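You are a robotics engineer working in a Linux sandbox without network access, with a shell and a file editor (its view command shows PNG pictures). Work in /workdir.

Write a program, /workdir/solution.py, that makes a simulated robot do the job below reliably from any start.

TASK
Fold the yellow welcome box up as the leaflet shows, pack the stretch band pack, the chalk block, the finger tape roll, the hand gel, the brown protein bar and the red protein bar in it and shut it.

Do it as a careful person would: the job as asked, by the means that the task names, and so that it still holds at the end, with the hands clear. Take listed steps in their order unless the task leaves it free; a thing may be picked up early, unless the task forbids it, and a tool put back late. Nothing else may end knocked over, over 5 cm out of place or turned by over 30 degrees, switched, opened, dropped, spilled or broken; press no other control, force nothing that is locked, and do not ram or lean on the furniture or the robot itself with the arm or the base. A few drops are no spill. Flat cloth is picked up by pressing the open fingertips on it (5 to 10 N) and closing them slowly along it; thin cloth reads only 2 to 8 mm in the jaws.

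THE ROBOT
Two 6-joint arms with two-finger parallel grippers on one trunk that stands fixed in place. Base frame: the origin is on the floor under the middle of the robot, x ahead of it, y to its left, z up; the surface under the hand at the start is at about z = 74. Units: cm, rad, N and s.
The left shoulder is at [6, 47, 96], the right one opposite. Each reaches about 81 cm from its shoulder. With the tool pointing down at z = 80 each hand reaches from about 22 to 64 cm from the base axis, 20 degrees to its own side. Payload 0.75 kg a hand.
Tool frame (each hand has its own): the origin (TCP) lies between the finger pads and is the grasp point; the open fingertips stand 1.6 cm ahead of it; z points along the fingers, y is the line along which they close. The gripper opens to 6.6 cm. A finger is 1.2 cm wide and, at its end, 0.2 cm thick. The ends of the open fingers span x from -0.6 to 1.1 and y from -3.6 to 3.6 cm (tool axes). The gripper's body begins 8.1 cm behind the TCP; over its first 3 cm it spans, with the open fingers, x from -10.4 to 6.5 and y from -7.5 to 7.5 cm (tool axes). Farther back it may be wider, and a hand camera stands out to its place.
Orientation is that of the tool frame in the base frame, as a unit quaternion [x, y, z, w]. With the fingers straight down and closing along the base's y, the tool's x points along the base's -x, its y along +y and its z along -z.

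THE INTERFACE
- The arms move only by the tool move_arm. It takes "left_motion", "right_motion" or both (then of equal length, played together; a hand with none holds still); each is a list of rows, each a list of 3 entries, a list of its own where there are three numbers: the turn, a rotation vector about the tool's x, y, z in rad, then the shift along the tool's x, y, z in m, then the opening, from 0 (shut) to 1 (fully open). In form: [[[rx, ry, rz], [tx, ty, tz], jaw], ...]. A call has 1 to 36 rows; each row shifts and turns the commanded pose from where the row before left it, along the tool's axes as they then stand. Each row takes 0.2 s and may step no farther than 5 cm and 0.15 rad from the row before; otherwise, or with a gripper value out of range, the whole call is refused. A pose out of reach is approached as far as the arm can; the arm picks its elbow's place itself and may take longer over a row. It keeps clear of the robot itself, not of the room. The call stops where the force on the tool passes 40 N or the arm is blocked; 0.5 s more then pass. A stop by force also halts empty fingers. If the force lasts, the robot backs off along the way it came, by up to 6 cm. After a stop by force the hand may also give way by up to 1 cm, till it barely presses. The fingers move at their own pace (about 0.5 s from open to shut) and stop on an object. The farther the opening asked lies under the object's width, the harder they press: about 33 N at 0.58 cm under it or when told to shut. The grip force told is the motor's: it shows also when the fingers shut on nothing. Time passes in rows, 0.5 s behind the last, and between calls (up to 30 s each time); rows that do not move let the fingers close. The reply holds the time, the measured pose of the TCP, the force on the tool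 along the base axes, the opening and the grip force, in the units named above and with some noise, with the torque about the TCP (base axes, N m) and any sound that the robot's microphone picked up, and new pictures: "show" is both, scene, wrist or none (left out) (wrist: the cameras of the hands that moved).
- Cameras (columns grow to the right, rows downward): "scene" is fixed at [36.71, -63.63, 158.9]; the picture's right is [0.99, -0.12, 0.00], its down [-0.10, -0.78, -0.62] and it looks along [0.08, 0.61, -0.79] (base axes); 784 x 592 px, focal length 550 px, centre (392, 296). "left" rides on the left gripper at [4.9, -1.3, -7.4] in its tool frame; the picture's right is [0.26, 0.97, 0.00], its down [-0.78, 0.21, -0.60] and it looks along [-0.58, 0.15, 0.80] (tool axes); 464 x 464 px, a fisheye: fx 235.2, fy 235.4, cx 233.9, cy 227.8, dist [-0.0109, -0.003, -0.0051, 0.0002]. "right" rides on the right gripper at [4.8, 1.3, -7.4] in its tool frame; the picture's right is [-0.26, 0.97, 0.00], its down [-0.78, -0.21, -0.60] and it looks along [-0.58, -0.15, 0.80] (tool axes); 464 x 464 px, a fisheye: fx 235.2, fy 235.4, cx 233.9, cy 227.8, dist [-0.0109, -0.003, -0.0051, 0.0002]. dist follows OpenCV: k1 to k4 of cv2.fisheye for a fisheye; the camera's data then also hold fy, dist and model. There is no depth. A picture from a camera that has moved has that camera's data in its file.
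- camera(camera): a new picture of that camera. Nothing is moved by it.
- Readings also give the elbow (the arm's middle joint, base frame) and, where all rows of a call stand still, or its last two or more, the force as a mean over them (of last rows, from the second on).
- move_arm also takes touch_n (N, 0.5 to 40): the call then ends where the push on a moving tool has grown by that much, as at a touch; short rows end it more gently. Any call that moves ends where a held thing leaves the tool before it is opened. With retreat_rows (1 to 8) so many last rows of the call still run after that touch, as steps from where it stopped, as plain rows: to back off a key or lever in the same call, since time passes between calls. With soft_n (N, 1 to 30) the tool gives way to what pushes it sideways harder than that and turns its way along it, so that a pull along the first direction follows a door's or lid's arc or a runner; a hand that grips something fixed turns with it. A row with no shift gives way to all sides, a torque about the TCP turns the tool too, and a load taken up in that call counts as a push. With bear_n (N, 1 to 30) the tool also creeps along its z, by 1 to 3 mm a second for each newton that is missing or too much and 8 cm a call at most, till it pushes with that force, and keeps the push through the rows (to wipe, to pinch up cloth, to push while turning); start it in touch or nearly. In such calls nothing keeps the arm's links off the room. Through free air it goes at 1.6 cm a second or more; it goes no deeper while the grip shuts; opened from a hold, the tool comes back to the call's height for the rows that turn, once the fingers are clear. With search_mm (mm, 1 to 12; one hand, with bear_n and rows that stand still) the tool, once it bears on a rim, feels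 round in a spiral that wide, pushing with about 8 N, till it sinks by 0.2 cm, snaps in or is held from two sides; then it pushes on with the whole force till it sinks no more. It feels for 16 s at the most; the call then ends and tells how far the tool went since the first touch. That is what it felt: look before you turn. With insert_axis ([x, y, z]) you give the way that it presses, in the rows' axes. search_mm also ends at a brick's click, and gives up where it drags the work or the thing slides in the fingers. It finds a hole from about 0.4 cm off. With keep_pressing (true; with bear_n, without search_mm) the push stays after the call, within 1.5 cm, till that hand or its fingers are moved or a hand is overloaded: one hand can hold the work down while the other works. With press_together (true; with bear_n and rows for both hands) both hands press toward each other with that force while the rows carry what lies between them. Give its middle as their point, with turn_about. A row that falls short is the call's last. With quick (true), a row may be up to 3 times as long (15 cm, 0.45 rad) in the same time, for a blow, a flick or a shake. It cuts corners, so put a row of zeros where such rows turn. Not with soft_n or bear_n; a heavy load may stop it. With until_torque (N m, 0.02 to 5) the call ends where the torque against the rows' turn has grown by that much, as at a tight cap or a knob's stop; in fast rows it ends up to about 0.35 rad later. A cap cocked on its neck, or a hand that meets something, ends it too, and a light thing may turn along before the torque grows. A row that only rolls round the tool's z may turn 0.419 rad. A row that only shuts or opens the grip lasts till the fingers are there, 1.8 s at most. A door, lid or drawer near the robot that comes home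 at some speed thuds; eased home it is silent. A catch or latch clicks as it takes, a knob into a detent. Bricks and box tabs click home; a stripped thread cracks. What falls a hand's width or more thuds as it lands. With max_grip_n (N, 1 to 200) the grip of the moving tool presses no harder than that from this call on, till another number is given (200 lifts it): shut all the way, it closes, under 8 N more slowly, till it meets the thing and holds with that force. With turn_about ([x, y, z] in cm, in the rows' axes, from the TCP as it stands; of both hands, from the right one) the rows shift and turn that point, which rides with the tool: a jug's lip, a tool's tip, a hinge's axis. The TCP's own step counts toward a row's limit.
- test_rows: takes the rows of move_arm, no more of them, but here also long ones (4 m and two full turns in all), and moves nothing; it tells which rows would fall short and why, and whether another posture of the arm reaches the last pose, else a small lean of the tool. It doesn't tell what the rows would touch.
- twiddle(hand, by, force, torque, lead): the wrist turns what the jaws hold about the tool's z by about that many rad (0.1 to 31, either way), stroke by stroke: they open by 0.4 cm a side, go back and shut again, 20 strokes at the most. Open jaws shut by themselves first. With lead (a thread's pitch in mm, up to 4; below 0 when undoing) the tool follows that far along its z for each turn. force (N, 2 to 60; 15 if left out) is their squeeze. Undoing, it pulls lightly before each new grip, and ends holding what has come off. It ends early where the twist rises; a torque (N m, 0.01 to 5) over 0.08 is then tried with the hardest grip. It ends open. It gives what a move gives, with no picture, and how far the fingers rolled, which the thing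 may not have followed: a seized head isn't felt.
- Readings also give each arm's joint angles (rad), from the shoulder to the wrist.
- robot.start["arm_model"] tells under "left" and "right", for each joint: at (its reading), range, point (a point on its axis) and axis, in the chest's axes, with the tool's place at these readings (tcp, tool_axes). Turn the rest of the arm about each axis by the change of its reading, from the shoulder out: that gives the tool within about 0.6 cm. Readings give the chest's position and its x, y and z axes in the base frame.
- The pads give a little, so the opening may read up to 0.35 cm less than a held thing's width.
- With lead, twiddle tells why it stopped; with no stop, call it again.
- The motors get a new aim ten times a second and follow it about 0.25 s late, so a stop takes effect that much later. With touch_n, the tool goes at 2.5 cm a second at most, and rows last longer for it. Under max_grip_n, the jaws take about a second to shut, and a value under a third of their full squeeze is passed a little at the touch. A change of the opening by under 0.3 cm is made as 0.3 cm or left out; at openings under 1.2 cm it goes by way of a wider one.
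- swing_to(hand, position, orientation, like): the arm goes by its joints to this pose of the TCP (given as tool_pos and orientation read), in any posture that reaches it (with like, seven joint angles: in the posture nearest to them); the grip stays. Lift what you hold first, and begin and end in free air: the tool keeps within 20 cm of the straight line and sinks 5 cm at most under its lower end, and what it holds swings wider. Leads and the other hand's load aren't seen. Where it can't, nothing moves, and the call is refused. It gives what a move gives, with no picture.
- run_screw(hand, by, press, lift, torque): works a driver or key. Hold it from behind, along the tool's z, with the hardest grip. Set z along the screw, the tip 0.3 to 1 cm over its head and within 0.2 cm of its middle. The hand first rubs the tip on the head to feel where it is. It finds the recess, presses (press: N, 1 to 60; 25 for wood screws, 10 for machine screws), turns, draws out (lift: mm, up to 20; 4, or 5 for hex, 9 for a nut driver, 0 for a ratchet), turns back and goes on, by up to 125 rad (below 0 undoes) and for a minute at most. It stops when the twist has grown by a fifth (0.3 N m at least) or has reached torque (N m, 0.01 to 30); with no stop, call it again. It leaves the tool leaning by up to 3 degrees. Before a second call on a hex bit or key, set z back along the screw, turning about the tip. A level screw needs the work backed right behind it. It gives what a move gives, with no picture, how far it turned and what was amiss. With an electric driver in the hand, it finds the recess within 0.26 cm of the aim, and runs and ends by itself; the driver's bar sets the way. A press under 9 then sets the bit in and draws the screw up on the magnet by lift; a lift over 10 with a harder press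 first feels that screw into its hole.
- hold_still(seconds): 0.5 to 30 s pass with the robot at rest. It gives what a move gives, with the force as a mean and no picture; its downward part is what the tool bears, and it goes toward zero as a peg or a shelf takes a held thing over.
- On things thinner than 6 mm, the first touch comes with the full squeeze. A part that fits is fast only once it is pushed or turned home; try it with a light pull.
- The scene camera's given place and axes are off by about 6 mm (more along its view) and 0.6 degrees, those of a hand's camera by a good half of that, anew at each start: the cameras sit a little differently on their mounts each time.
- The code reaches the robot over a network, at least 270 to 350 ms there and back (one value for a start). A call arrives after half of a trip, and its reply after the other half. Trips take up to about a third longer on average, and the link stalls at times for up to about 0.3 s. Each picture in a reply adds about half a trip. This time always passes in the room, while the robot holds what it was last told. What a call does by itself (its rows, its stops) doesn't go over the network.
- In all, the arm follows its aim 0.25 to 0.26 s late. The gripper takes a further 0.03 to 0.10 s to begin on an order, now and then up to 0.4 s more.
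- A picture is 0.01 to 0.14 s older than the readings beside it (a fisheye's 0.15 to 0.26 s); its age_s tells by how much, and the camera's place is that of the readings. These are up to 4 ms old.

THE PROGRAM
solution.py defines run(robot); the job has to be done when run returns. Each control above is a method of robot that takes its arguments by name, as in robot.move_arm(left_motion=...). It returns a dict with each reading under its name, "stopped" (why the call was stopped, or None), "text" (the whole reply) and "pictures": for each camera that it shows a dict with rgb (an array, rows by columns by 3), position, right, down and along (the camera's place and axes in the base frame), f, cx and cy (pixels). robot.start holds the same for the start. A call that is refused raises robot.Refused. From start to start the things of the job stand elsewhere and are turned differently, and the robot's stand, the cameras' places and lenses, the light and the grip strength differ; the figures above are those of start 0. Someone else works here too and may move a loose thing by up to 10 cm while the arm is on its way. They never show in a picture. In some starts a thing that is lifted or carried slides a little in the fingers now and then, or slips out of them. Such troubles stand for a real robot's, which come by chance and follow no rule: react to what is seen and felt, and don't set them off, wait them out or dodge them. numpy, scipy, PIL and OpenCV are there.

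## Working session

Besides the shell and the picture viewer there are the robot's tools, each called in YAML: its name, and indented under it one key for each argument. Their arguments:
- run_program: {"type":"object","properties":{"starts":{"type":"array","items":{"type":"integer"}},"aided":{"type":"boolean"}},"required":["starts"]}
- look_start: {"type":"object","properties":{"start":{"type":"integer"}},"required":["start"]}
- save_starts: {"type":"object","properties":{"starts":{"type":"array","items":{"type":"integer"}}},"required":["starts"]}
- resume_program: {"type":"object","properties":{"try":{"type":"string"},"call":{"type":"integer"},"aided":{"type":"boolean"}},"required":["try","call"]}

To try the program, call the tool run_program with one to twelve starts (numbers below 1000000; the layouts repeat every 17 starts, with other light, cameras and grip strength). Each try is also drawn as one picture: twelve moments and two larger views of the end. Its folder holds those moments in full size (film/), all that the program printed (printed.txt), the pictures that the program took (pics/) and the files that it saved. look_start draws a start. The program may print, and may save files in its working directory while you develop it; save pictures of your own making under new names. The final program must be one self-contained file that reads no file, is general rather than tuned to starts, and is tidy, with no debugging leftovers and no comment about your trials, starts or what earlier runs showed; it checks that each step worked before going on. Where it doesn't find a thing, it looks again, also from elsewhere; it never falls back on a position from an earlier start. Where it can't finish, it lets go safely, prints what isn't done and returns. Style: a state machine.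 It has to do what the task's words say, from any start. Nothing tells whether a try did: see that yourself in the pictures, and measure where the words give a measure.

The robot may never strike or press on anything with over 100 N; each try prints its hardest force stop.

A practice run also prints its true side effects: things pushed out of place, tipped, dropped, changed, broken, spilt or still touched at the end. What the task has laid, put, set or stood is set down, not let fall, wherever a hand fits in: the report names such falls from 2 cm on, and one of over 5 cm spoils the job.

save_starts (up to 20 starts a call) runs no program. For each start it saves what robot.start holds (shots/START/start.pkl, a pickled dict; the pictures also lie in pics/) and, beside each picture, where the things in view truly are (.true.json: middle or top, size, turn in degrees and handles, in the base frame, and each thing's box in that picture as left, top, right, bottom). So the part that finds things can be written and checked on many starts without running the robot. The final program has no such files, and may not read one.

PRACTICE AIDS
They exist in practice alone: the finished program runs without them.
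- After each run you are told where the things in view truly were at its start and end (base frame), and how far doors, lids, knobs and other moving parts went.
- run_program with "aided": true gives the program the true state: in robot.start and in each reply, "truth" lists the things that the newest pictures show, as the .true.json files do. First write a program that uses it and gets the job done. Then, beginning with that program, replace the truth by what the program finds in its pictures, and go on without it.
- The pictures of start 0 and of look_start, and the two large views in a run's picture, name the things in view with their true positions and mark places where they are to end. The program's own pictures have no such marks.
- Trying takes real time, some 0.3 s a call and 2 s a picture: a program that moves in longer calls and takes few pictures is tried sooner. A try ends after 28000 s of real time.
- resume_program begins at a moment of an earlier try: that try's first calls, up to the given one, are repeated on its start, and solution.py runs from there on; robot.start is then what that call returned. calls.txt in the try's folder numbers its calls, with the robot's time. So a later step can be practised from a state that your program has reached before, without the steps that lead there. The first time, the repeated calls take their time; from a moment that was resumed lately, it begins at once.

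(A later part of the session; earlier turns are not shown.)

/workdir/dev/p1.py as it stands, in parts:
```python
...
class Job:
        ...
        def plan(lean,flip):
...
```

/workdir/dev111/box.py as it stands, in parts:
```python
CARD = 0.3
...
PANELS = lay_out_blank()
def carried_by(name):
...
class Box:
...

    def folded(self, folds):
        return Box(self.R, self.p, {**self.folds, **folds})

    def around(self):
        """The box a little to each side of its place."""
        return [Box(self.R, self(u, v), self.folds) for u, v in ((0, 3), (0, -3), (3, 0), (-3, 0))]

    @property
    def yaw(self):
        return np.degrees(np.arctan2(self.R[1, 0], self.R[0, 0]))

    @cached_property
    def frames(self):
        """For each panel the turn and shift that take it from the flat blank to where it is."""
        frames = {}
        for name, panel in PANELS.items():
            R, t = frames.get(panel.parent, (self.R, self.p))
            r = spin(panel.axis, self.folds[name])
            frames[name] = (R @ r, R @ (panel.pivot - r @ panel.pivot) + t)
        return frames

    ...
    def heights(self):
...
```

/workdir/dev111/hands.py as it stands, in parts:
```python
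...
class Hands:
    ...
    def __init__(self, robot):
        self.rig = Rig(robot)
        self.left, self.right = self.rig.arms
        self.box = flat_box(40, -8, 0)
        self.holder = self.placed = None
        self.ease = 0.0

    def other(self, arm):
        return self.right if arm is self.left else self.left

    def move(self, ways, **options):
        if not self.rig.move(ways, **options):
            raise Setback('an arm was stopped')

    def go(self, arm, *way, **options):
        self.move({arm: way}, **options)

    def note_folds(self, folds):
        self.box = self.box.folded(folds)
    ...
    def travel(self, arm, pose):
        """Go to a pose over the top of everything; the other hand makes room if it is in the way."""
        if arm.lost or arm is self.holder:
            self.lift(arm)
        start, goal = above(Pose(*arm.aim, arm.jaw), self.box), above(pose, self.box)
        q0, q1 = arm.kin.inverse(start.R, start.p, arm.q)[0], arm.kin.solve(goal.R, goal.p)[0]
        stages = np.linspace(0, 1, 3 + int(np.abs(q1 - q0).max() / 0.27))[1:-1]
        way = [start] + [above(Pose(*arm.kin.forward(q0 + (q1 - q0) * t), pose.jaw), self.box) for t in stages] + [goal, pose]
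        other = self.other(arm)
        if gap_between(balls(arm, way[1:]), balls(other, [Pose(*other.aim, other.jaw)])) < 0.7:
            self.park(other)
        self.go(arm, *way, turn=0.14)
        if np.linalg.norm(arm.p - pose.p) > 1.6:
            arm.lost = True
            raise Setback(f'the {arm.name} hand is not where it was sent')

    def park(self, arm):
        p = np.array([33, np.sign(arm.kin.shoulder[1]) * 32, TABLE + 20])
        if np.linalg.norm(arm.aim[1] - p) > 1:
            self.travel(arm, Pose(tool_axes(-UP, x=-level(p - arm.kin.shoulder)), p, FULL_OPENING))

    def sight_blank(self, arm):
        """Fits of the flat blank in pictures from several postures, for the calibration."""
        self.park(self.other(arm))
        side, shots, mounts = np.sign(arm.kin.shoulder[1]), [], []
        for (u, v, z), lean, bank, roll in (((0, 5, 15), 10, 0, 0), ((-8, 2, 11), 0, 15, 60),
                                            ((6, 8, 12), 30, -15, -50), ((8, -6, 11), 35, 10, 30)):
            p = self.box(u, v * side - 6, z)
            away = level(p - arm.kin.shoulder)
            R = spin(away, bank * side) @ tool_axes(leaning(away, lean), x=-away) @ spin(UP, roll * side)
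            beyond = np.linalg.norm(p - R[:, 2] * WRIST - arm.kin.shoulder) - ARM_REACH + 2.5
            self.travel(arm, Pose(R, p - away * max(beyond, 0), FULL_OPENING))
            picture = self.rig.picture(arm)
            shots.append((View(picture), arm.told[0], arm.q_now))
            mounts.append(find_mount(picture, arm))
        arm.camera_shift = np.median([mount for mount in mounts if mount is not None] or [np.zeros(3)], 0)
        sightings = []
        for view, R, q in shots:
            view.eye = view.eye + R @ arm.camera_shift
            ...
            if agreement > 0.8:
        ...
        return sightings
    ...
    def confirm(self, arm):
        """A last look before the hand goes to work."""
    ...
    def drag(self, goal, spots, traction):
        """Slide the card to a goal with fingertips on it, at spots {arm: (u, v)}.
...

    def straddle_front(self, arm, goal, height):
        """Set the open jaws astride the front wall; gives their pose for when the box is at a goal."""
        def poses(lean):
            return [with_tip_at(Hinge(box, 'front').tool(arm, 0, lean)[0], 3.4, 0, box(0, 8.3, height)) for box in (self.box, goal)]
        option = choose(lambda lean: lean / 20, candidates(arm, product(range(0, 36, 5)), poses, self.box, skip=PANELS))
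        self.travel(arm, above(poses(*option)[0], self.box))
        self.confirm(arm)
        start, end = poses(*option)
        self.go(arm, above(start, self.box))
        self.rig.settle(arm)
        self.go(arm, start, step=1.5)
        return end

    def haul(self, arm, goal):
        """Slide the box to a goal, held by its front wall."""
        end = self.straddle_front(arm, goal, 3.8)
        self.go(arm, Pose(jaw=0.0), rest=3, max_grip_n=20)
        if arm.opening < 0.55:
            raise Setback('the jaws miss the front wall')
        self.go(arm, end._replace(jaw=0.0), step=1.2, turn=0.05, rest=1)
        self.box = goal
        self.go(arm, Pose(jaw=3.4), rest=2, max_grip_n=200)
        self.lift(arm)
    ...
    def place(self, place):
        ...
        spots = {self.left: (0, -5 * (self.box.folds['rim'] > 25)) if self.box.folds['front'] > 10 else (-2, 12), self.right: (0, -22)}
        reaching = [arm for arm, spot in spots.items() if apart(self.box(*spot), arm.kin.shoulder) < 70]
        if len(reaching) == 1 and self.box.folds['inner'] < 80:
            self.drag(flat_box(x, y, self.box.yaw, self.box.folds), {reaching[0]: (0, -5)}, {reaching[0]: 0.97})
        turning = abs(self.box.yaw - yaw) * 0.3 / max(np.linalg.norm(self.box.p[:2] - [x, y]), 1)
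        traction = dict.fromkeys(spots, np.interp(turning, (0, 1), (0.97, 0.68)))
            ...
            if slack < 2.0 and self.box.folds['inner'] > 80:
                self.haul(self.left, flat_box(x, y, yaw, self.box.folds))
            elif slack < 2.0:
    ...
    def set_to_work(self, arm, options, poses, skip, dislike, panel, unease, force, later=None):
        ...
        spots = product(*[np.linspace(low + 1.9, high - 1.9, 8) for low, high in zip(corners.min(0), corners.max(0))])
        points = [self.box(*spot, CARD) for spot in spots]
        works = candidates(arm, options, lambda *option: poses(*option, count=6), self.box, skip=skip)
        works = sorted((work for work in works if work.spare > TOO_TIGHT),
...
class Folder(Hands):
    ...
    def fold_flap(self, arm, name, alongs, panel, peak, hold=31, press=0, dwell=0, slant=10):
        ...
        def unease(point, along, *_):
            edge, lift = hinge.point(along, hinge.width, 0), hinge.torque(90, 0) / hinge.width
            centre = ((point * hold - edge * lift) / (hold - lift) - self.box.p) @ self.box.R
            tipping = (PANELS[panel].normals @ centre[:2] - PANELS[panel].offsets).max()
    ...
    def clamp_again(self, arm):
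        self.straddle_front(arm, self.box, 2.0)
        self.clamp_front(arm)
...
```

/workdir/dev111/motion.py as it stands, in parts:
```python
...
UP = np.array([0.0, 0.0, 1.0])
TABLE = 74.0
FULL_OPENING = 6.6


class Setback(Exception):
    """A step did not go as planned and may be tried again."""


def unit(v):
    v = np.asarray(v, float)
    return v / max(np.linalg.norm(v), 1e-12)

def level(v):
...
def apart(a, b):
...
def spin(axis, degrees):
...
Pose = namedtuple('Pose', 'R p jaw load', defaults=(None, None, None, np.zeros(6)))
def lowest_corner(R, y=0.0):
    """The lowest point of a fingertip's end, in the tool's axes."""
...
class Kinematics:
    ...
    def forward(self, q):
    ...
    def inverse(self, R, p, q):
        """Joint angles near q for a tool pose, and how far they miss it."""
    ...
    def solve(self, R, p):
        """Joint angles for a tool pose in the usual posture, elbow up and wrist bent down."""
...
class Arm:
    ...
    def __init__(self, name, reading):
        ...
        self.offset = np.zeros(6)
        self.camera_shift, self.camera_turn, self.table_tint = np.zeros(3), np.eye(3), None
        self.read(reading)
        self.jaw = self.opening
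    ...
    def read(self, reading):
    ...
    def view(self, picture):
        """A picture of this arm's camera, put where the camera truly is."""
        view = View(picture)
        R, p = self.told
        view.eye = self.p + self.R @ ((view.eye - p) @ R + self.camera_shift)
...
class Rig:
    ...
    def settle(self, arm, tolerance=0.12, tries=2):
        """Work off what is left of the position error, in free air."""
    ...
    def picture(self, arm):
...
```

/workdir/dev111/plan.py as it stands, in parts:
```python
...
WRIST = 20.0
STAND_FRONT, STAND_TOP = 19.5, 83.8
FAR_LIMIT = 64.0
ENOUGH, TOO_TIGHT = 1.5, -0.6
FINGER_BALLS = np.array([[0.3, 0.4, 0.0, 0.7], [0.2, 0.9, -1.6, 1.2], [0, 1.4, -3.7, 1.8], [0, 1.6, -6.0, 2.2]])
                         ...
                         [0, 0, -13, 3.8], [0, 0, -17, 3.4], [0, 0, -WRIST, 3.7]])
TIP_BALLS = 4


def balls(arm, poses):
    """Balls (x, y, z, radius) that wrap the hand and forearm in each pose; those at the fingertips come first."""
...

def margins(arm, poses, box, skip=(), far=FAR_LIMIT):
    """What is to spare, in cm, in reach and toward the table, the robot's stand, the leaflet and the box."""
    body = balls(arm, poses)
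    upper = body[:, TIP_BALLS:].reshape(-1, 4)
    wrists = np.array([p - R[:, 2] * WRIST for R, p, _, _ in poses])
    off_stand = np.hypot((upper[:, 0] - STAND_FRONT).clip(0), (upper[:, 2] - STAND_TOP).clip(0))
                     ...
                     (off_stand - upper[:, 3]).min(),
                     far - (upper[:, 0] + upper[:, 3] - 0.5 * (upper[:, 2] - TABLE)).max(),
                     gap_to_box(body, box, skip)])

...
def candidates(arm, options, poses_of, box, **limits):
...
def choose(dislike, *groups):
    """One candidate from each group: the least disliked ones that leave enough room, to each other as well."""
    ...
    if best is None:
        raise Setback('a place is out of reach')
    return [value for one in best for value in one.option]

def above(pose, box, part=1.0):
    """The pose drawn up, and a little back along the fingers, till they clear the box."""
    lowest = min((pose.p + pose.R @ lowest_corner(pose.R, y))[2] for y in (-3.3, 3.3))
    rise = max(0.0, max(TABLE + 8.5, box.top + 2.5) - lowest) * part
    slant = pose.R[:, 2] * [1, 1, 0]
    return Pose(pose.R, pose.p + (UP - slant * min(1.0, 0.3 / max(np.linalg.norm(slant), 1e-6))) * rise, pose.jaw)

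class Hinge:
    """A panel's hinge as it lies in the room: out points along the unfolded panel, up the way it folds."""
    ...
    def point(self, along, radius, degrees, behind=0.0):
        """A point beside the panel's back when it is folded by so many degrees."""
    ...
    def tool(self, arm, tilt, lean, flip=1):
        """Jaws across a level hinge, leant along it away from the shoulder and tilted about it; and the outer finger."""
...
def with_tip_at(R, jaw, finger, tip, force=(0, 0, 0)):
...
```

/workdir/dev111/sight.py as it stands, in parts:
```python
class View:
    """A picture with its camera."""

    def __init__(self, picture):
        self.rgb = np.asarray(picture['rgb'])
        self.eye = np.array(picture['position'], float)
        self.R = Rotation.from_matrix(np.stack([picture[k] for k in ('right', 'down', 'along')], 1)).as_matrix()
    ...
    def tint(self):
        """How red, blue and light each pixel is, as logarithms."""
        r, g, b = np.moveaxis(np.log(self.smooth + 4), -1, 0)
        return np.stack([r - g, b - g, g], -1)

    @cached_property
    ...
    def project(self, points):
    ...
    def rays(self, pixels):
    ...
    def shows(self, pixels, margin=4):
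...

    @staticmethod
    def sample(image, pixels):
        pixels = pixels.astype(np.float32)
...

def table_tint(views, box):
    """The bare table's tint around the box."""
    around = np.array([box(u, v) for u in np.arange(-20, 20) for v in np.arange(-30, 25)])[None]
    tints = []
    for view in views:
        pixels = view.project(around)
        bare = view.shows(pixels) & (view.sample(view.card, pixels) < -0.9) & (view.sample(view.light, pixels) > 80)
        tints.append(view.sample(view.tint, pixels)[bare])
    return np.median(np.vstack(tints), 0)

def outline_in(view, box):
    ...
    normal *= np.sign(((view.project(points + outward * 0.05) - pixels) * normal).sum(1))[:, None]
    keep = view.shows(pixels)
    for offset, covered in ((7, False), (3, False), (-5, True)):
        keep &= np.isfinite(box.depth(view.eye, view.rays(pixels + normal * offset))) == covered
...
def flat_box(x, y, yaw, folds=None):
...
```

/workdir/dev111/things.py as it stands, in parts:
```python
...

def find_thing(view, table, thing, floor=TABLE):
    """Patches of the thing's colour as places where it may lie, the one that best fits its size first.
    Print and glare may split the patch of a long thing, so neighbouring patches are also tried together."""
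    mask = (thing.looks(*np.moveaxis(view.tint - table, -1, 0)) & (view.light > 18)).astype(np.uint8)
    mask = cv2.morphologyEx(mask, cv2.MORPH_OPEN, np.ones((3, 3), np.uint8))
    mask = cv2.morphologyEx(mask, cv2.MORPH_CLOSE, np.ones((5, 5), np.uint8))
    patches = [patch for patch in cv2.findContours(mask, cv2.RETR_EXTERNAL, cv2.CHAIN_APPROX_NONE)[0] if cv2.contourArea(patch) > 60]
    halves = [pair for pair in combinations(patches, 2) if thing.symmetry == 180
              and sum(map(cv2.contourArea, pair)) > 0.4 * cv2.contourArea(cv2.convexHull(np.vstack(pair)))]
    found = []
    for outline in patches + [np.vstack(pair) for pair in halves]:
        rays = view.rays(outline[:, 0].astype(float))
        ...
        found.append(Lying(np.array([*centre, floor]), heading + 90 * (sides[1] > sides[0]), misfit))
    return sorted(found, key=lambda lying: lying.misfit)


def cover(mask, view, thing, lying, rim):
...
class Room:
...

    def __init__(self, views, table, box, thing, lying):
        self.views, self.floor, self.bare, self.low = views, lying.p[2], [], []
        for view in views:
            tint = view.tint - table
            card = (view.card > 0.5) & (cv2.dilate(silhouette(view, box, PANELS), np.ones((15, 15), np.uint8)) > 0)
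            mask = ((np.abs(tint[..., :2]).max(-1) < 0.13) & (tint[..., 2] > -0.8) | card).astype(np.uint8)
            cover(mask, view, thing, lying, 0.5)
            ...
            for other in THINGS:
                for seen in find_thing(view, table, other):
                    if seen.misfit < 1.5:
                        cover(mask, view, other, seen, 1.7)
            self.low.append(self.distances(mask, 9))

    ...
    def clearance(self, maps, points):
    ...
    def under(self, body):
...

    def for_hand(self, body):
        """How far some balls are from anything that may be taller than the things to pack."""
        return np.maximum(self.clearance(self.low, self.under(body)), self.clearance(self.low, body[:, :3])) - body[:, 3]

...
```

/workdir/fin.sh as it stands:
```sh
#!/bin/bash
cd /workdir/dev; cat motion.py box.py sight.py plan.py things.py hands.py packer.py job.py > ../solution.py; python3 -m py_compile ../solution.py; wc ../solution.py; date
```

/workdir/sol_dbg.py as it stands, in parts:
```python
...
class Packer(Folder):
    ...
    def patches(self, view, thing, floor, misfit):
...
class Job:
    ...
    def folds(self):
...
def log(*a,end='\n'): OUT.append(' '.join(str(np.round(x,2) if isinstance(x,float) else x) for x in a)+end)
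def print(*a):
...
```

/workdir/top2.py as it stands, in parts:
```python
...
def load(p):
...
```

View /workdir/v/a.png

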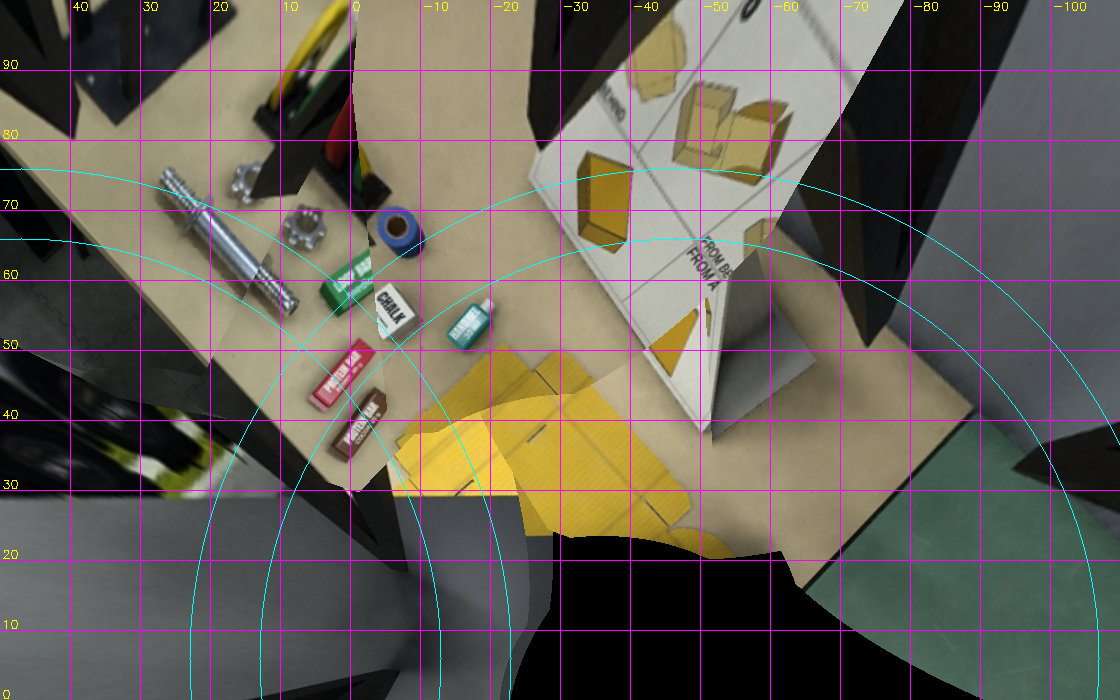

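```bash
cd /workdir && ls v/feas*; cat fmap.py feas7.py; python3 - <<'E'
import pickle,glob
for f in sorted(glob.glob('v/feas_*w_*.pkl')+glob.glob('v/feas_tuck*.pkl')):
    o=pickle.load(open(f,'rb')); print(f,len(o),sum(x[0]>-5 for x in o))
    seen=set()
    for x in o:
        if x[0]>-5 and x[2][2] not in seen: seen.add(x[2][2]); print('   ',x)
E
```

```text
v/feas_back_right.pkl
v/feas_fbe_right.pkl
v/feas_ffe_left.pkl
v/feas_ffe_right.pkl
v/feas_front_left.pkl
v/feas_fs_right.pkl
v/feas_fw_right.pkl
v/feas_nbe_right.pkl
v/feas_nfe_left.pkl
v/feas_ns_left.pkl
v/feas_ns_right.pkl
v/feas_nw_left.pkl
v/feas_nw_right.pkl
v/feas_roll_left.pkl
v/feas_tuck_left.pkl
v/feas_tuck_right.pkl
import pickle,sys
for spec in sys.argv[1:]:
    o=pickle.load(open('v/feas_%s.pkl'%spec.replace(':','_'),'rb')); d={(int(p[2]),*xy):s for s,xy,p,_ in o}
    yaws=sorted({k[0] for k,s in d.items() if s>-5}); Xs=sorted({k[1] for k,s in d.items() if s>-5},reverse=True); Ys=range(30,5,-3)
    print(spec.ljust(10)[:10]); print('   '+'|'.join(str(y).center(9) for y in yaws))
    for X in Xs: print('%2d '%X+'|'.join(''.join(' ' if (y,X,Y) not in d else '.' if d[y,X,Y]<-5 else str(int(min(9,max(0,(d[y,X,Y]+1)*4)))) for Y in Ys) for y in yaws))
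exec(open('feas6.py').read().split("if __name__")[0])
def stw2(self, arm, options, poses, skip, dislike, panel, unease, force, later=None):
    works=candidates(arm,options,lambda *o:poses(*o,count=6),self.box,skip=skip,far=99)
    works=sorted(works,key=lambda w:-w.spare)[:4]
    raise Result(works[0].spare,[(w.option,np.round(margins(arm,w.poses,self.box,skip=skip,far=99),1).tolist(),w.followable) for w in works[:2]])
Hands.set_to_work=stw2
for arm in('left','right'):
  for X,Y,yaw in ((29,27,0),(31,26,-5),(31,27,-15),(34,27,-20),(38,27,-30),(42,27,-30),(44,28,-45),(48,28,-45),(50,27,-60),(53,24,-75),(55,21,-90),(55,22,-105)):
    place=(*rob(X,Y),yaw); _print(arm,X,Y,np.round(place,1),'%.1f'%clear(flat_box(*place,resume(Dummy(),'110_start156','crease_lid_flaps3').hands.box.folds)),one('nw',arm,place)[1])
v/feas_fw_right.pkl 65 50
    (np.float64(1.29), (57, 18), [52.3, -21.2, -90.0], (np.float64(2.3), [-1.8, 10, 0, 1], [-5.0, -21.0], [40, -30, 0]))
    (np.float64(1.23), (54, 24), [54.4, -14.8, -120.0], (np.float64(1.6), [-1.8, 10, 0, 1], [-5.0, -21.0], [34, 0, -15]))
    (np.float64(1.23), (48, 27), [52.3, -8.5, -60.0], (np.float64(2.0), [-1.8, 10, 0, 1], [-5.0, -21.0], [40, -60, 0]))
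    (np.float64(1.23), (45, 27), [50.2, -6.4, -45.0], (np.float64(2.0), [-1.8, 10, 0, 1], [-5.0, -21.0], [40, -60, 0]))
    (np.float64(0.95), (39, 27), [46.0, -2.1, -30.0], (np.float64(1.5), [-1.8, 10, 10, 1], [-5.0, -19.0], [40, -90, 0]))
    (np.float64(0.86), (60, 12), [50.2, -27.6, -135.0], (np.float64(1.6), [-1.8, 10, 25, 1], [-5.0, -21.0], [34, -60, -15]))
    (np.float64(0.64), (30, 27), [39.6, 4.2, 0.0], (np.float64(1.4), [-1.8, 10, 30, 1], [-5.0, -19.0], [34, -30, 15]))
    (np.float64(0.62), (57, 15), [50.2, -23.3, -150.0], (np.float64(1.4), [-1.8, 10, 25, 1], [-5.0, -24.0], [10, -90, -15]))
    (np.float64(0.04), (30, 24), [37.5, 2.1, -15.0], (np.float64(1.0), [-1.8, 10, 20, 1], [2.0, -16.0], [40, -60, -15]))
v/feas_nw_left.pkl 65 44
    (np.float64(0.75), (57, 18), [52.3, -21.2, -120.0], (np.float64(1.3), [0, 10, 20, 1], [5.0, -21.0], [22, 0, 15]))
    (np.float64(0.63), (60, 9), [48.1, -29.7, -135.0], (np.float64(1.5), [0, 15, 25, 1], [5.0, -21.0], [22, 0, 15]))
    (np.float64(0.54), (60, 6), [46.0, -31.8, -150.0], (np.float64(1.7), [0, 10, 40, -1], [5.0, -21.0], [22, 0, 15]))
    (np.float64(-0.39), (54, 21), [52.3, -17.0, -90.0], (np.float64(0.4), [1.8, 15, 30, 1], [5.0, -21.0], [10, -30, 15]))
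v/feas_nw_right.pkl 65 1
    (np.float64(-0.55), (57, 6), [43.8, -29.7, -150.0], (np.float64(0.1), [1.8, 10, 40, 1], [5.0, -21.0], [22, -90, 0]))
v/feas_tuck_left.pkl 118 0
v/feas_tuck_right.pkl 118 22
    (np.float64(0.68), (39, 27), [46.0, -2.1, -30.0], (np.float64(1.5), [1, 10, 0, 1], [-5.0, -19.0], [40, -90, 0]))
    (np.float64(0.62), (30, 24), [37.5, 2.1, -15.0], (np.float64(1.7), [-3, 15, 0, 1], [2.0, -19.0], [40, 60, 0]))
    (np.float64(0.46), (42, 27), [48.1, -4.2, -45.0], (np.float64(1.8), [-3, 10, 25, 1], [-2.0, -19.0], [40, 0, 0]))
    (np.float64(0.18), (30, 27), [39.6, 4.2, 0.0], (np.float64(0.5), [3, 10, 0, 1], [-2.0, -19.0], [40, -30, 0]))
    (np.float64(-0.22), (51, 27), [54.4, -10.6, -60.0], (np.float64(1.5), [-3, 10, 30, -1], [-5.0, -19.0], [40, -60, 0]))
```

```bash
cd /workdir && cat > t_six.py <<'E'
import sys,json,pickle,numpy as np,cv2
from PIL import Image
exec(open('dev/motion.py').read()+open('dev/box.py').read()+open('dev/sight.py').read()+open('dev/plan.py').read()+open('dev/things.py').read())
np.set_printoptions(precision=2,suppress=True,linewidth=160)
def load(p):
    d=json.load(open(p+'.json')); d['rgb']=np.array(Image.open(p+'.png').convert('RGB')); return View(d)
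def at(v,px,z):
    r=v.rays(np.array([px],float))[0]; return v.eye+r*(z-v.eye[2])/r[2]
if __name__=='__main__':
    v=load('runs/115_start6/pics/000_scene')
    print('stand corner top',at(v,(391,88),82),'bottom',at(v,(391,128),76.5),'edge',at(v,(620,372),82),at(v,(783,545),82))
    for s in range(17):
        t=[t for t in json.load(open(f'shots/{s}/pics/000_scene.true.json'))['things'] if t['name']=='yellow welcome box'][0]
        print(s,t['centre'][:2],(t['yaw']+360)%360-180,end=' | ')
    print()
    for p,pts in (('002_right',[(45,-35),(60,-22),(35,-58)]),('004_right',[(35,-70),(30,-65),(40,-78)]),('007_right',[(60,-22),(70,-18),(47,-12)]),('010_left',[(47,-10),(52,16),(58,-14)]),('012_left',[(60,26),(52,17),(68,34)])):
        v=load('runs/114_start6/pics/'+p); P=np.array([[(*q,74) for q in pts]],float); px=v.project(P)
        print(p,[ (v.sample(v.tint,px)[0][k]).round(2).tolist() if v.shows(px)[0][k] else None for k in range(3)])
E
python3 t_six.py; python3 mont.py 2>/dev/null | head -3; cat mont.py
```

```text
stand corner top [ 13.44 -68.36  82.  ] bottom [ 15.05 -64.82  76.5 ] edge [21.18  4.57 82.  ] [21.69 26.33 82.  ]
0 [43.5, -4.7] -5.0 | 1 [39.5, -3.4] 12.0 | 2 [42.3, -2.7] 18.0 | 3 [48.1, -2.6] 7.0 | 4 [41.6, -0.7] 27.0 | 5 [40.0, -4.3] -12.0 | 6 [27.8, -27.5] -50.0 | 7 [43.3, -2.3] 19.0 | 8 [43.6, -0.5] -14.0 | 9 [44.1, -3.3] -8.0 | 10 [41.7, 0.0] 23.0 | 11 [41.0, -3.5] -13.0 | 12 [39.9, -2.0] 11.0 | 13 [40.7, -0.6] 10.0 | 14 [44.4, -2.9] 12.0 | 15 [43.1, -2.2] 0.0 | 16 [44.6, -0.1] 17.0 | 
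002_right [[0.07999999821186066, -0.23999999463558197, 5.190000057220459], [0.17000000178813934, -0.6700000166893005, 3.549999952316284], [0.07999999821186066, -0.23000000417232513, 5.0]]
004_right [[0.07000000029802322, -0.23000000417232513, 4.96999979019165], [0.07999999821186066, -0.2199999988079071, 4.980000019073486], [0.07999999821186066, -0.25, 4.940000057220459]]
007_right [[0.07000000029802322, -0.20000000298023224, 5.090000152587891], [0.07000000029802322, -0.20999999344348907, 5.070000171661377], [0.07000000029802322, -0.23000000417232513, 4.96999979019165]]
010_left [[0.05000000074505806, -0.20999999344348907, 5.090000152587891], [0.03999999910593033, -0.1899999976158142, 5.110000133514404], [0.05000000074505806, -0.20999999344348907, 5.070000171661377]]
012_left [[0.05000000074505806, -0.1899999976158142, 5.119999885559082], [0.03999999910593033, -0.1899999976158142, 5.139999866485596], [0.03999999910593033, -0.20000000298023224, 5.019999980926514]]
import sys,cv2,numpy as np,glob,os
def mont(files,cols,out='v/a.png',w=None,gam=1.0):
    ims=[]
    for f in files:
        im=cv2.imread(f)
        if w: im=cv2.resize(im,(w,int(im.shape[0]*w/im.shape[1])),interpolation=cv2.INTER_AREA)
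        im=(255*(im/255.)**gam).astype(np.uint8)
        cv2.putText(im,os.path.basename(f)[:-4],(4,14),0,0.5,(255,255,255),1)
        ims.append(im)
    H=max(i.shape[0] for i in ims); W=max(i.shape[1] for i in ims)
    ims=[np.pad(i,((0,H-i.shape[0]),(0,W-i.shape[1]),(0,0))) for i in ims]
    while len(ims)%cols: ims.append(np.zeros_like(ims[0]))
    cv2.imwrite(out,np.vstack([np.hstack(ims[k:k+cols]) for k in range(0,len(ims),cols)]))
if __name__=='__main__':
    d=sorted(glob.glob('runs/%s*'%sys.argv[1]))[-1]; cols=int(sys.argv[2]); w=int(sys.argv[3]) or None
    fs=[]
    for a in sys.argv[4:]:
        fs+=sorted(glob.glob(d+'/'+(a if '/' in a else 'pics/'+a)+'*.png'))
    mont(fs,cols,w=w,gam=0.8)
```

```bash
cd /workdir && python3 - <<'E'
import re
def sub(f,a,b,n=1):
    s=open('dev/'+f).read(); assert s.count(a)>=1,(f,a); assert n==0 or s.count(a)==n,(f,a,s.count(a)); open('dev/'+f,'w').write(s.replace(a,b))

# ---- motion
sub('motion.py','''TABLE = 74.0
''','''TABLE = 74.0
STAND_FRONT, STAND_TOP = 19.5, 83.8
''')
sub('motion.py','''    """A step did not go as planned and may be tried again."""
''','''    """A step did not go as planned and may be tried again."""


class OutOfReach(Setback):
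    """No posture of the arm does what is asked."""
''')
sub('motion.py','''        self.camera_shift, self.camera_turn, self.table_tint = np.zeros(3), np.eye(3), None
''','''        self.camera_shift, self.camera_turn = np.zeros(3), np.eye(3)
        self.bench = self.table_tint = None
''')
sub('motion.py','''        view = View(picture)
        R, p = self.told''','''        view = View(picture, self.table_tint)
        R, p = self.told''')

# ---- box
sub('box.py','''    @property
    def top(self):
        """The height that a hand has to pass over; a raised lid is gone round instead."""
        lid = carried_by('back') if self.folds['back'] > 35 and self.folds['lid'] < 45 else ()
        return max(height for name, height in self.heights.items() if name not in lid)
''','''    def own(self, point):
        return (point - self.p) @ self.R

    @property
    def top(self):
        """The height that a hand has to pass over while it stays on one side of a raised lid."""
        lid = carried_by('back') if self.folds['back'] > 35 and self.folds['lid'] < 45 else ()
        return max(height for name, height in self.heights.items() if name not in lid)
''')

# ---- sight
sub('sight.py','''    """A picture with its camera."""

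    def __init__(self, picture):
        self.rgb = np.asarray(picture['rgb'])
''','''    """A picture with its camera, and the tint that the bare table has in it."""

    def __init__(self, picture, table=(0, 0, 0)):
        self.rgb, self.table = np.asarray(picture['rgb']), table
''')
sub('sight.py','''        """How red, blue and light each pixel is, as logarithms."""
        r, g, b = np.moveaxis(np.log(self.smooth + 4), -1, 0)
        return np.stack([r - g, b - g, g], -1)
''','''        """How much redder, bluer and lighter than the table each pixel is, as logarithms."""
        r, g, b = np.moveaxis(np.log(self.smooth + 4), -1, 0)
        return np.stack([r - g, b - g, g], -1) - np.float32(self.table)
''')
sub('sight.py','''    @staticmethod
    def sample(image, pixels):''','''    def past_stand(self, points):
        """Whether the robot's stand leaves the way to each point free."""
        rise = np.clip((STAND_TOP - points[..., 2]) / np.maximum(self.eye[2] - points[..., 2], 0.1), 0, 1)
        return points[..., 0] + np.minimum((self.eye[0] - points[..., 0]) * rise, 0) > STAND_FRONT

    @staticmethod
    def sample(image, pixels):''')
sub('sight.py','''def table_tint(views, box):
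    """The bare table's tint around the box."""
    around = np.array([box(u, v) for u in np.arange(-20, 20) for v in np.arange(-30, 25)])[None]
    tints = []
    for view in views:
        pixels = view.project(around)
        bare = view.shows(pixels) & (view.sample(view.card, pixels) < -0.9) & (view.sample(view.light, pixels) > 80)
        tints.append(view.sample(view.tint, pixels)[bare])
''','''def table_tint(views, box):
    """The bare table's tint around the box."""
    around = np.array([box(u, v) for u in np.arange(-20, 20) for v in np.arange(-30, 25)])[None]
    tints = []
    for view in views:
        pixels = view.project(around)
        bare = (view.sample(view.card, pixels) < -0.9) & (view.sample(view.light, pixels) > 80)
        tints.append(view.sample(view.tint, pixels)[bare & view.shows(pixels) & view.past_stand(around)])
''')
sub('sight.py','''    keep = view.shows(pixels)
''','''    keep = view.shows(pixels) & view.past_stand(points)
''')

# ---- plan
sub('plan.py','''STAND_FRONT, STAND_TOP = 19.5, 83.8
FAR_LIMIT = 64.0
''','')
sub('plan.py','''def margins(arm, poses, box, skip=(), far=FAR_LIMIT):
    """What is to spare, in cm, in reach and toward the table, the robot's stand, the leaflet and the box."""
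    body = balls(arm, poses)
    upper = body[:, TIP_BALLS:].reshape(-1, 4)
''','''def upper_part(body):
    return body[:, TIP_BALLS:].reshape(-1, 4)


def off_leaflet(arm, pose):
    return arm.bench.off_leaflet(upper_part(balls(arm, [pose])))


def margins(arm, poses, box, skip=(), leeway=0.0):
    """What is to spare, in cm, in reach and toward the table, the robot's stand, the leaflet and the box."""
    body = balls(arm, poses)
    upper = upper_part(body)
''')
sub('plan.py','''                     far - (upper[:, 0] + upper[:, 3] - 0.5 * (upper[:, 2] - TABLE)).max(),
''','''                     arm.bench.off_leaflet(upper) + leeway,
''')
sub('plan.py','''        raise Setback('a place is out of reach')''','''        raise OutOfReach('a place is out of reach')''')
sub('plan.py','''def above(pose, box, part=1.0):
    """The pose drawn up, and a little back along the fingers, till they clear the box."""
    lowest = min((pose.p + pose.R @ lowest_corner(pose.R, y))[2] for y in (-3.3, 3.3))
    rise = max(0.0, max(TABLE + 8.5, box.top + 2.5) - lowest) * part
''','''def above(pose, box, part=1.0, top=0.0):
    """The pose drawn up, and a little back along the fingers, till they clear the box and a height."""
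    lowest = min((pose.p + pose.R @ lowest_corner(pose.R, y))[2] for y in (-3.3, 3.3))
    rise = max(0.0, max(TABLE + 6, box.top, top) + 2.5 - lowest) * part
''')
sub('plan.py','''class Hinge:''','''def way_over(arm, first, last, box):
    """Poses that lead over the box from one pose to another, drawn in toward the shoulder where the leaflet is in the way."""
    over_lid = (box.own(first.p)[1] < -BEHIND_BOX) != (box.own(last.p)[1] < -BEHIND_BOX)
    top = max(box.heights.values()) * over_lid
    start, goal = above(first, box, top=top), above(last, box, top=top)
    q0, q1 = arm.kin.inverse(start.R, start.p, arm.q)[0], arm.kin.solve(goal.R, goal.p)[0]
    least = min(1.0, off_leaflet(arm, start), off_leaflet(arm, goal)) - 0.5

    def stages(spacing):
        return [above(Pose(*arm.kin.forward(q0 + (q1 - q0) * t), last.jaw), box, top=top)
                for t in np.linspace(0, 1, 3 + int(np.abs(q1 - q0).max() / spacing))[1:-1]]

    def drawn_in(pose):
        while off_leaflet(arm, pose) < least and apart(pose.p, arm.kin.shoulder) > 23:
            pose = pose._replace(p=pose.p - level(pose.p - arm.kin.shoulder) + UP * (pose.p[2] < STAND_TOP + 5))
        return pose
    clear = all(off_leaflet(arm, pose) >= least for pose in stages(0.09))
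    return [start, *(stages(0.27) if clear else map(drawn_in, stages(0.09))), goal, last]


class Hinge:''')
sub('plan.py','''TIP_BALLS = 4
''','''TIP_BALLS = 4
BEHIND_BOX = 14.0
''')

open('dev/bench.py','w').write('''

class Bench:
    """How the table lies before the robot, and where on it the work is done. Its own x runs away from its near edge.

    The stations give for each fold the arm that makes it, and the card's place (x, y, yaw) at which both hands reach it.
    Where the card needs the room of the things to pack, these wait on strips: an arm, and two ends in the table's axes."""
    NEAR_EDGE, MIDDLE = 25.5, np.array([43.0, -2.5, TABLE])
    LEAFLET_FRONT, LEAFLET_END = 64.0, -19.0

    def __init__(self, turn, origin, stations, strips=(), turning_place=None):
        self.R, self.origin = spin(UP, turn), np.array([*origin, 0.0])
        self.stations = {name: (arm, place) for place, folds in stations.items() for name, arm in folds.items()}
        self.strips = [(arm, *(self.origin + self.R @ (*end, TABLE) for end in ends)) for arm, *ends in strips]
        self.turning_place = turning_place
        self.packing_place = self.stations['back'][1]

    def own(self, points):
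        return (points - self.origin) @ self.R

    def bears(self, point):
        return self.own(point)[0] > self.NEAR_EDGE + 1.5

    def off_leaflet(self, body):
        """How far some balls stay from where the leaflet may stand, leaning back."""
        x, y, z = self.own(body[:, :3]).T
        return (np.maximum(self.LEAFLET_FRONT + 0.5 * (z - TABLE) - x, self.LEAFLET_END - y) - body[:, 3]).min()


SQUARE = Bench(0, (0, 0), {
    (42.5, -5, -18): {'far side': 'right', 'near side': 'left'},
    (40.3, -4.8, 11): {'far back ear': 'right', 'near back ear': 'right', 'near front ear': 'left', 'far front ear': 'left',
                       'front': 'left'},
    (42, 7, -3): {'tuck': 'right', 'far wing': 'right'},
    (43.5, 7.6, 3.5): {'near wing': 'right'},
    (41, 3.5, 0): {'back': 'right'}})
ACROSS_CORNER = Bench(-45, (-0.7, 6.4), {
    (41, -15.6, -30): {'far side': 'right', 'near side': 'left'},
    (41.7, -10.6, -30): {'far back ear': 'right', 'near back ear': 'right', 'near front ear': 'left'},
    (35.4, -12.7, -30): {'far front ear': 'right'},
    (36.8, -11.3, -25): {'front': 'left'},
    (45.3, -2.8, -30): {'tuck': 'right'},
    (53.7, -17, -105): {'far wing': 'right', 'near wing': 'left'},
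    (38.2, -2.8, -5): {'back': 'right'}},
    strips=[('right', (62, -28.5), (95.5, -28.5)), ('left', (29.3, 41), (29.3, 64))], turning_place=(53, -11, -60))
BENCHES = (SQUARE, ACROSS_CORNER)
''')

# ---- things
sub('things.py','def find_thing(view, table, thing, floor=TABLE):','def find_thing(view, thing, floor=TABLE):')
sub('things.py','np.moveaxis(view.tint - table, -1, 0)','np.moveaxis(view.tint, -1, 0)')
sub('things.py','def __init__(self, views, table, box, thing, lying):','def __init__(self, views, box, thing, lying):')
sub('things.py','''            tint = view.tint - table
''','')
sub('things.py','mask = ((np.abs(tint[..., :2]).max(-1) < 0.13) & (tint[..., 2] > -0.8) | card).astype(np.uint8)','mask = ((np.abs(view.tint[..., :2]).max(-1) < 0.13) & (view.tint[..., 2] > -0.8) | card).astype(np.uint8)')
sub('things.py','''                for seen in find_thing(view, table, other):
                    if seen.misfit < 1.5:
                        cover(mask, view, other, seen, 1.7)
''','''                for seen in patches(view, other, TABLE, 1.5):
                    cover(mask, view, other, seen, 1.7)
''')
sub('things.py','''def find_thing(view, thing, floor=TABLE):
    """Patches of the thing's colour as places where it may lie, the one that best fits its size first.
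''','''def patches(view, thing, floor, tolerance):
    """Patches of the thing's colour as places where it may lie, the one that best fits its size first.
''')
s=open('dev/things.py').read()
s=s.replace('''    patches = [patch for patch in cv2.findContours(mask, cv2.RETR_EXTERNAL, cv2.CHAIN_APPROX_NONE)[0] if cv2.contourArea(patch) > 60]
    halves = [pair for pair in combinations(patches, 2)''','''    blobs = [blob for blob in cv2.findContours(mask, cv2.RETR_EXTERNAL, cv2.CHAIN_APPROX_NONE)[0] if cv2.contourArea(blob) > 60]
    halves = [pair for pair in combinations(blobs, 2)''').replace('for outline in patches + [','for outline in blobs + [')
s=s.replace('''    return sorted(found, key=lambda lying: lying.misfit)
''','''    return sorted((lying for lying in found if lying.misfit < tolerance), key=lambda lying: lying.misfit)
''')
s=s.replace('''    def for_hand(self, body):''','''    def for_things(self, body):
        """How much table there is around the place under each of some balls, the things to pack aside."""
        return self.clearance(self.low, self.under(body)) - body[:, 3]

    def for_hand(self, body):''').replace('''        return np.maximum(self.clearance(self.low, self.under(body)), self.clearance(self.low, body[:, :3])) - body[:, 3]''','''        return np.maximum(self.for_things(body), self.clearance(self.low, body[:, :3]) - body[:, 3])''')
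open('dev/things.py','w').write(s)

# ---- hands
sub('hands.py','''        self.box = flat_box(40, -8, 0)
        self.holder = self.placed = None
        self.ease = 0.0

    def other(self, arm):
        return self.right if arm is self.left else self.left
''','''        self.box = flat_box(40, -8, 0)
        self.holder = self.placed = None
        self.ease = 0.0
        self.take_bench(SQUARE)

    def take_bench(self, bench):
        self.bench = self.left.bench = self.right.bench = bench

    def other(self, arm):
        return self.right if arm is self.left else self.left

    def nearer(self, point):
        """The arm for work at a point; the left one, on the box's open side, gets the middle."""
        return self.left if point[1] > -7 else self.right
''')
sub('hands.py','''        start, goal = above(Pose(*arm.aim, arm.jaw), self.box), above(pose, self.box)
        q0, q1 = arm.kin.inverse(start.R, start.p, arm.q)[0], arm.kin.solve(goal.R, goal.p)[0]
        stages = np.linspace(0, 1, 3 + int(np.abs(q1 - q0).max() / 0.27))[1:-1]
        way = [start] + [above(Pose(*arm.kin.forward(q0 + (q1 - q0) * t), pose.jaw), self.box) for t in stages] + [goal, pose]
        other = self.other(arm)
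''','''        way, other = way_over(arm, Pose(*arm.aim, arm.jaw), pose, self.box), self.other(arm)
''')
sub('hands.py','''        p = np.array([33, np.sign(arm.kin.shoulder[1]) * 32, TABLE + 20])
''','''        p = np.array([33, self.bench.packing_place[1] + (28.5 if arm is self.left else -35.5), TABLE + 20])
''')
sub('hands.py','''        side, shots, mounts = np.sign(arm.kin.shoulder[1]), [], []
''','''        side, shots, mounts = np.sign(arm.kin.shoulder[1]), [], []
        middle = next((v for v in range(-6, 12) if self.box(0, v)[0] > STAND_FRONT + 14), 12)
''')
sub('hands.py','p = self.box(u, v * side - 6, z)','p = self.box(u, middle + v * side, z)')
sub('hands.py','''    def straddle_front(self, arm, goal, height):
        """Set the open jaws astride the front wall; gives their pose for when the box is at a goal."""
        def poses(lean):
            return [with_tip_at(Hinge(box, 'front').tool(arm, 0, lean)[0], 3.4, 0, box(0, 8.3, height)) for box in (self.box, goal)]
        option = choose(lambda lean: lean / 20, candidates(arm, product(range(0, 36, 5)), poses, self.box, skip=PANELS))
        self.travel(arm, above(poses(*option)[0], self.box))
        self.confirm(arm)
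        start, end = poses(*option)
        self.go(arm, above(start, self.box))
        self.rig.settle(arm)
        self.go(arm, start, step=1.5)
        return end

    def haul(self, arm, goal):
        """Slide the box to a goal, held by its front wall."""
        end = self.straddle_front(arm, goal, 3.8)
        self.go(arm, Pose(jaw=0.0), rest=3, max_grip_n=20)
        if arm.opening < 0.55:
            raise Setback('the jaws miss the front wall')
        self.go(arm, end._replace(jaw=0.0), step=1.2, turn=0.05, rest=1)
        self.box = goal
''','''    def straddle(self, arm, wall, height, goals=()):
        """Set the open jaws astride a wall; gives their poses for when the box is at some goals."""
        spot = (0, 8.3, height) if wall == 'front' else (10.5, 3, height)

        def poses(lean):
            R = self.box.R.T @ Hinge(self.box, wall).tool(arm, 0, lean)[0]
            return [with_tip_at(box.R @ R, 3.4, 0, box(*spot)) for box in (self.box, *goals)]
        option = choose(lambda lean: lean / 20, candidates(arm, product(range(0, 36, 5)), poses, self.box, skip=PANELS))
        self.travel(arm, above(poses(*option)[0], self.box))
        self.confirm(arm)
        start, *ends = poses(*option)
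        self.go(arm, above(start, self.box))
        self.rig.settle(arm)
        self.go(arm, start, step=1.5)
        return ends

    def haul(self, goal):
        """Slide the box to a goal, held by its front wall or, where that is out of reach, by its far side."""
        goals = [flat_box(*self.bench.turning_place)] if self.bench.turning_place and abs(goal.yaw - self.box.yaw) > 50 else []
        goals.append(goal)
        try:
            arm, way, thinnest = self.left, self.straddle(self.left, 'front', 3.8, goals), 0.55
        except OutOfReach:
            arm, way, thinnest = self.right, self.straddle(self.right, 'far side', 3.8, goals), 0.1
        self.go(arm, Pose(jaw=0.0), rest=3, max_grip_n=20)
        if arm.opening < thinnest:
            raise Setback('the jaws miss the wall')
        self.go(arm, *[pose._replace(jaw=0.0) for pose in way], step=1.2, turn=0.05, rest=1)
        self.box = goal
''')
sub('hands.py','''        reaching = [arm for arm, spot in spots.items() if apart(self.box(*spot), arm.kin.shoulder) < 70]
        if len(reaching) == 1 and self.box.folds['inner'] < 80:
            self.drag(flat_box(x, y, self.box.yaw, self.box.folds), {reaching[0]: (0, -5)}, {reaching[0]: 0.97})
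''','''        if self.box.folds['inner'] < 80 and any(apart(self.box(*spot), arm.kin.shoulder) > 70 for arm, spot in spots.items()):
            arm = min(spots, key=lambda arm: apart(self.box(*spots[arm]), arm.kin.shoulder))
            spot = (0, -5) if self.box(0, -5)[0] > STAND_FRONT + 8 else (0, 5)
            self.drag(flat_box(x, y, self.box.yaw, self.box.folds), {arm: spot}, {arm: 0.97})
''')
sub('hands.py','self.haul(self.left, flat_box(x, y, yaw, self.box.folds))','self.haul(flat_box(x, y, yaw, self.box.folds))')
sub('hands.py','''        points = [self.box(*spot, CARD) for spot in spots]
''','''        points = list(filter(self.bench.bears, (self.box(*spot, CARD) for spot in spots)))
''')
sub('hands.py','self.straddle_front(arm, self.box, 2.0)',"self.straddle(arm, 'front', 2.0)")
sub('hands.py','centre = ((point * hold - edge * lift) / (hold - lift) - self.box.p) @ self.box.R','centre = self.box.own((point * hold - edge * lift) / (hold - lift))')
E
sed -i 's/things.py hands.py/things.py bench.py hands.py/' fin.sh mk.sh; cat fin.sh; grep -n "FAR_LIMIT\|find_thing\|_PLACE" dev/{hands,packer,job,plan,things}.py | cut -c1-90
```

```text
#!/bin/bash
cd /workdir/dev; cat motion.py box.py sight.py plan.py things.py bench.py hands.py packer.py job.py > ../solution.py; python3 -m py_compile ../solution.py; wc ../solution.py; date
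dev/packer.py:16:        return [lying for lying in find_thing(view, self.left.table_tint,
dev/packer.py:111:        option = choose(dislike, candidates(arm, options, poses, self.bo
dev/job.py:3:SIDES_PLACE, FRONT_PLACE, PACKING_PLACE = (42.5, -5, -18), (40.3, -4.8, 11), 
dev/job.py:4:FAR_WING_PLACE, NEAR_WING_PLACE = (42, 7, -3), (43.5, 7.6, 3.5)
dev/job.py:91:                self.hands.place(SIDES_PLACE)
dev/job.py:100:                self.hands.place(FRONT_PLACE)
dev/job.py:111:        self.hands.place(FRONT_PLACE)
dev/job.py:120:            if not self.hands.lies_near(FRONT_PLACE, 3.5):
dev/job.py:121:                self.hands.place(FRONT_PLACE)
dev/job.py:147:                self.hands.place(NEAR_WING_PLACE if name == 'near wing' els
dev/job.py:155:            hands.place(PACKING_PLACE)
dev/job.py:170:                if hands.make_room(self.left, thing, lying, PACKING_PLACE):
dev/job.py:185:            hands.place(PACKING_PLACE)
```

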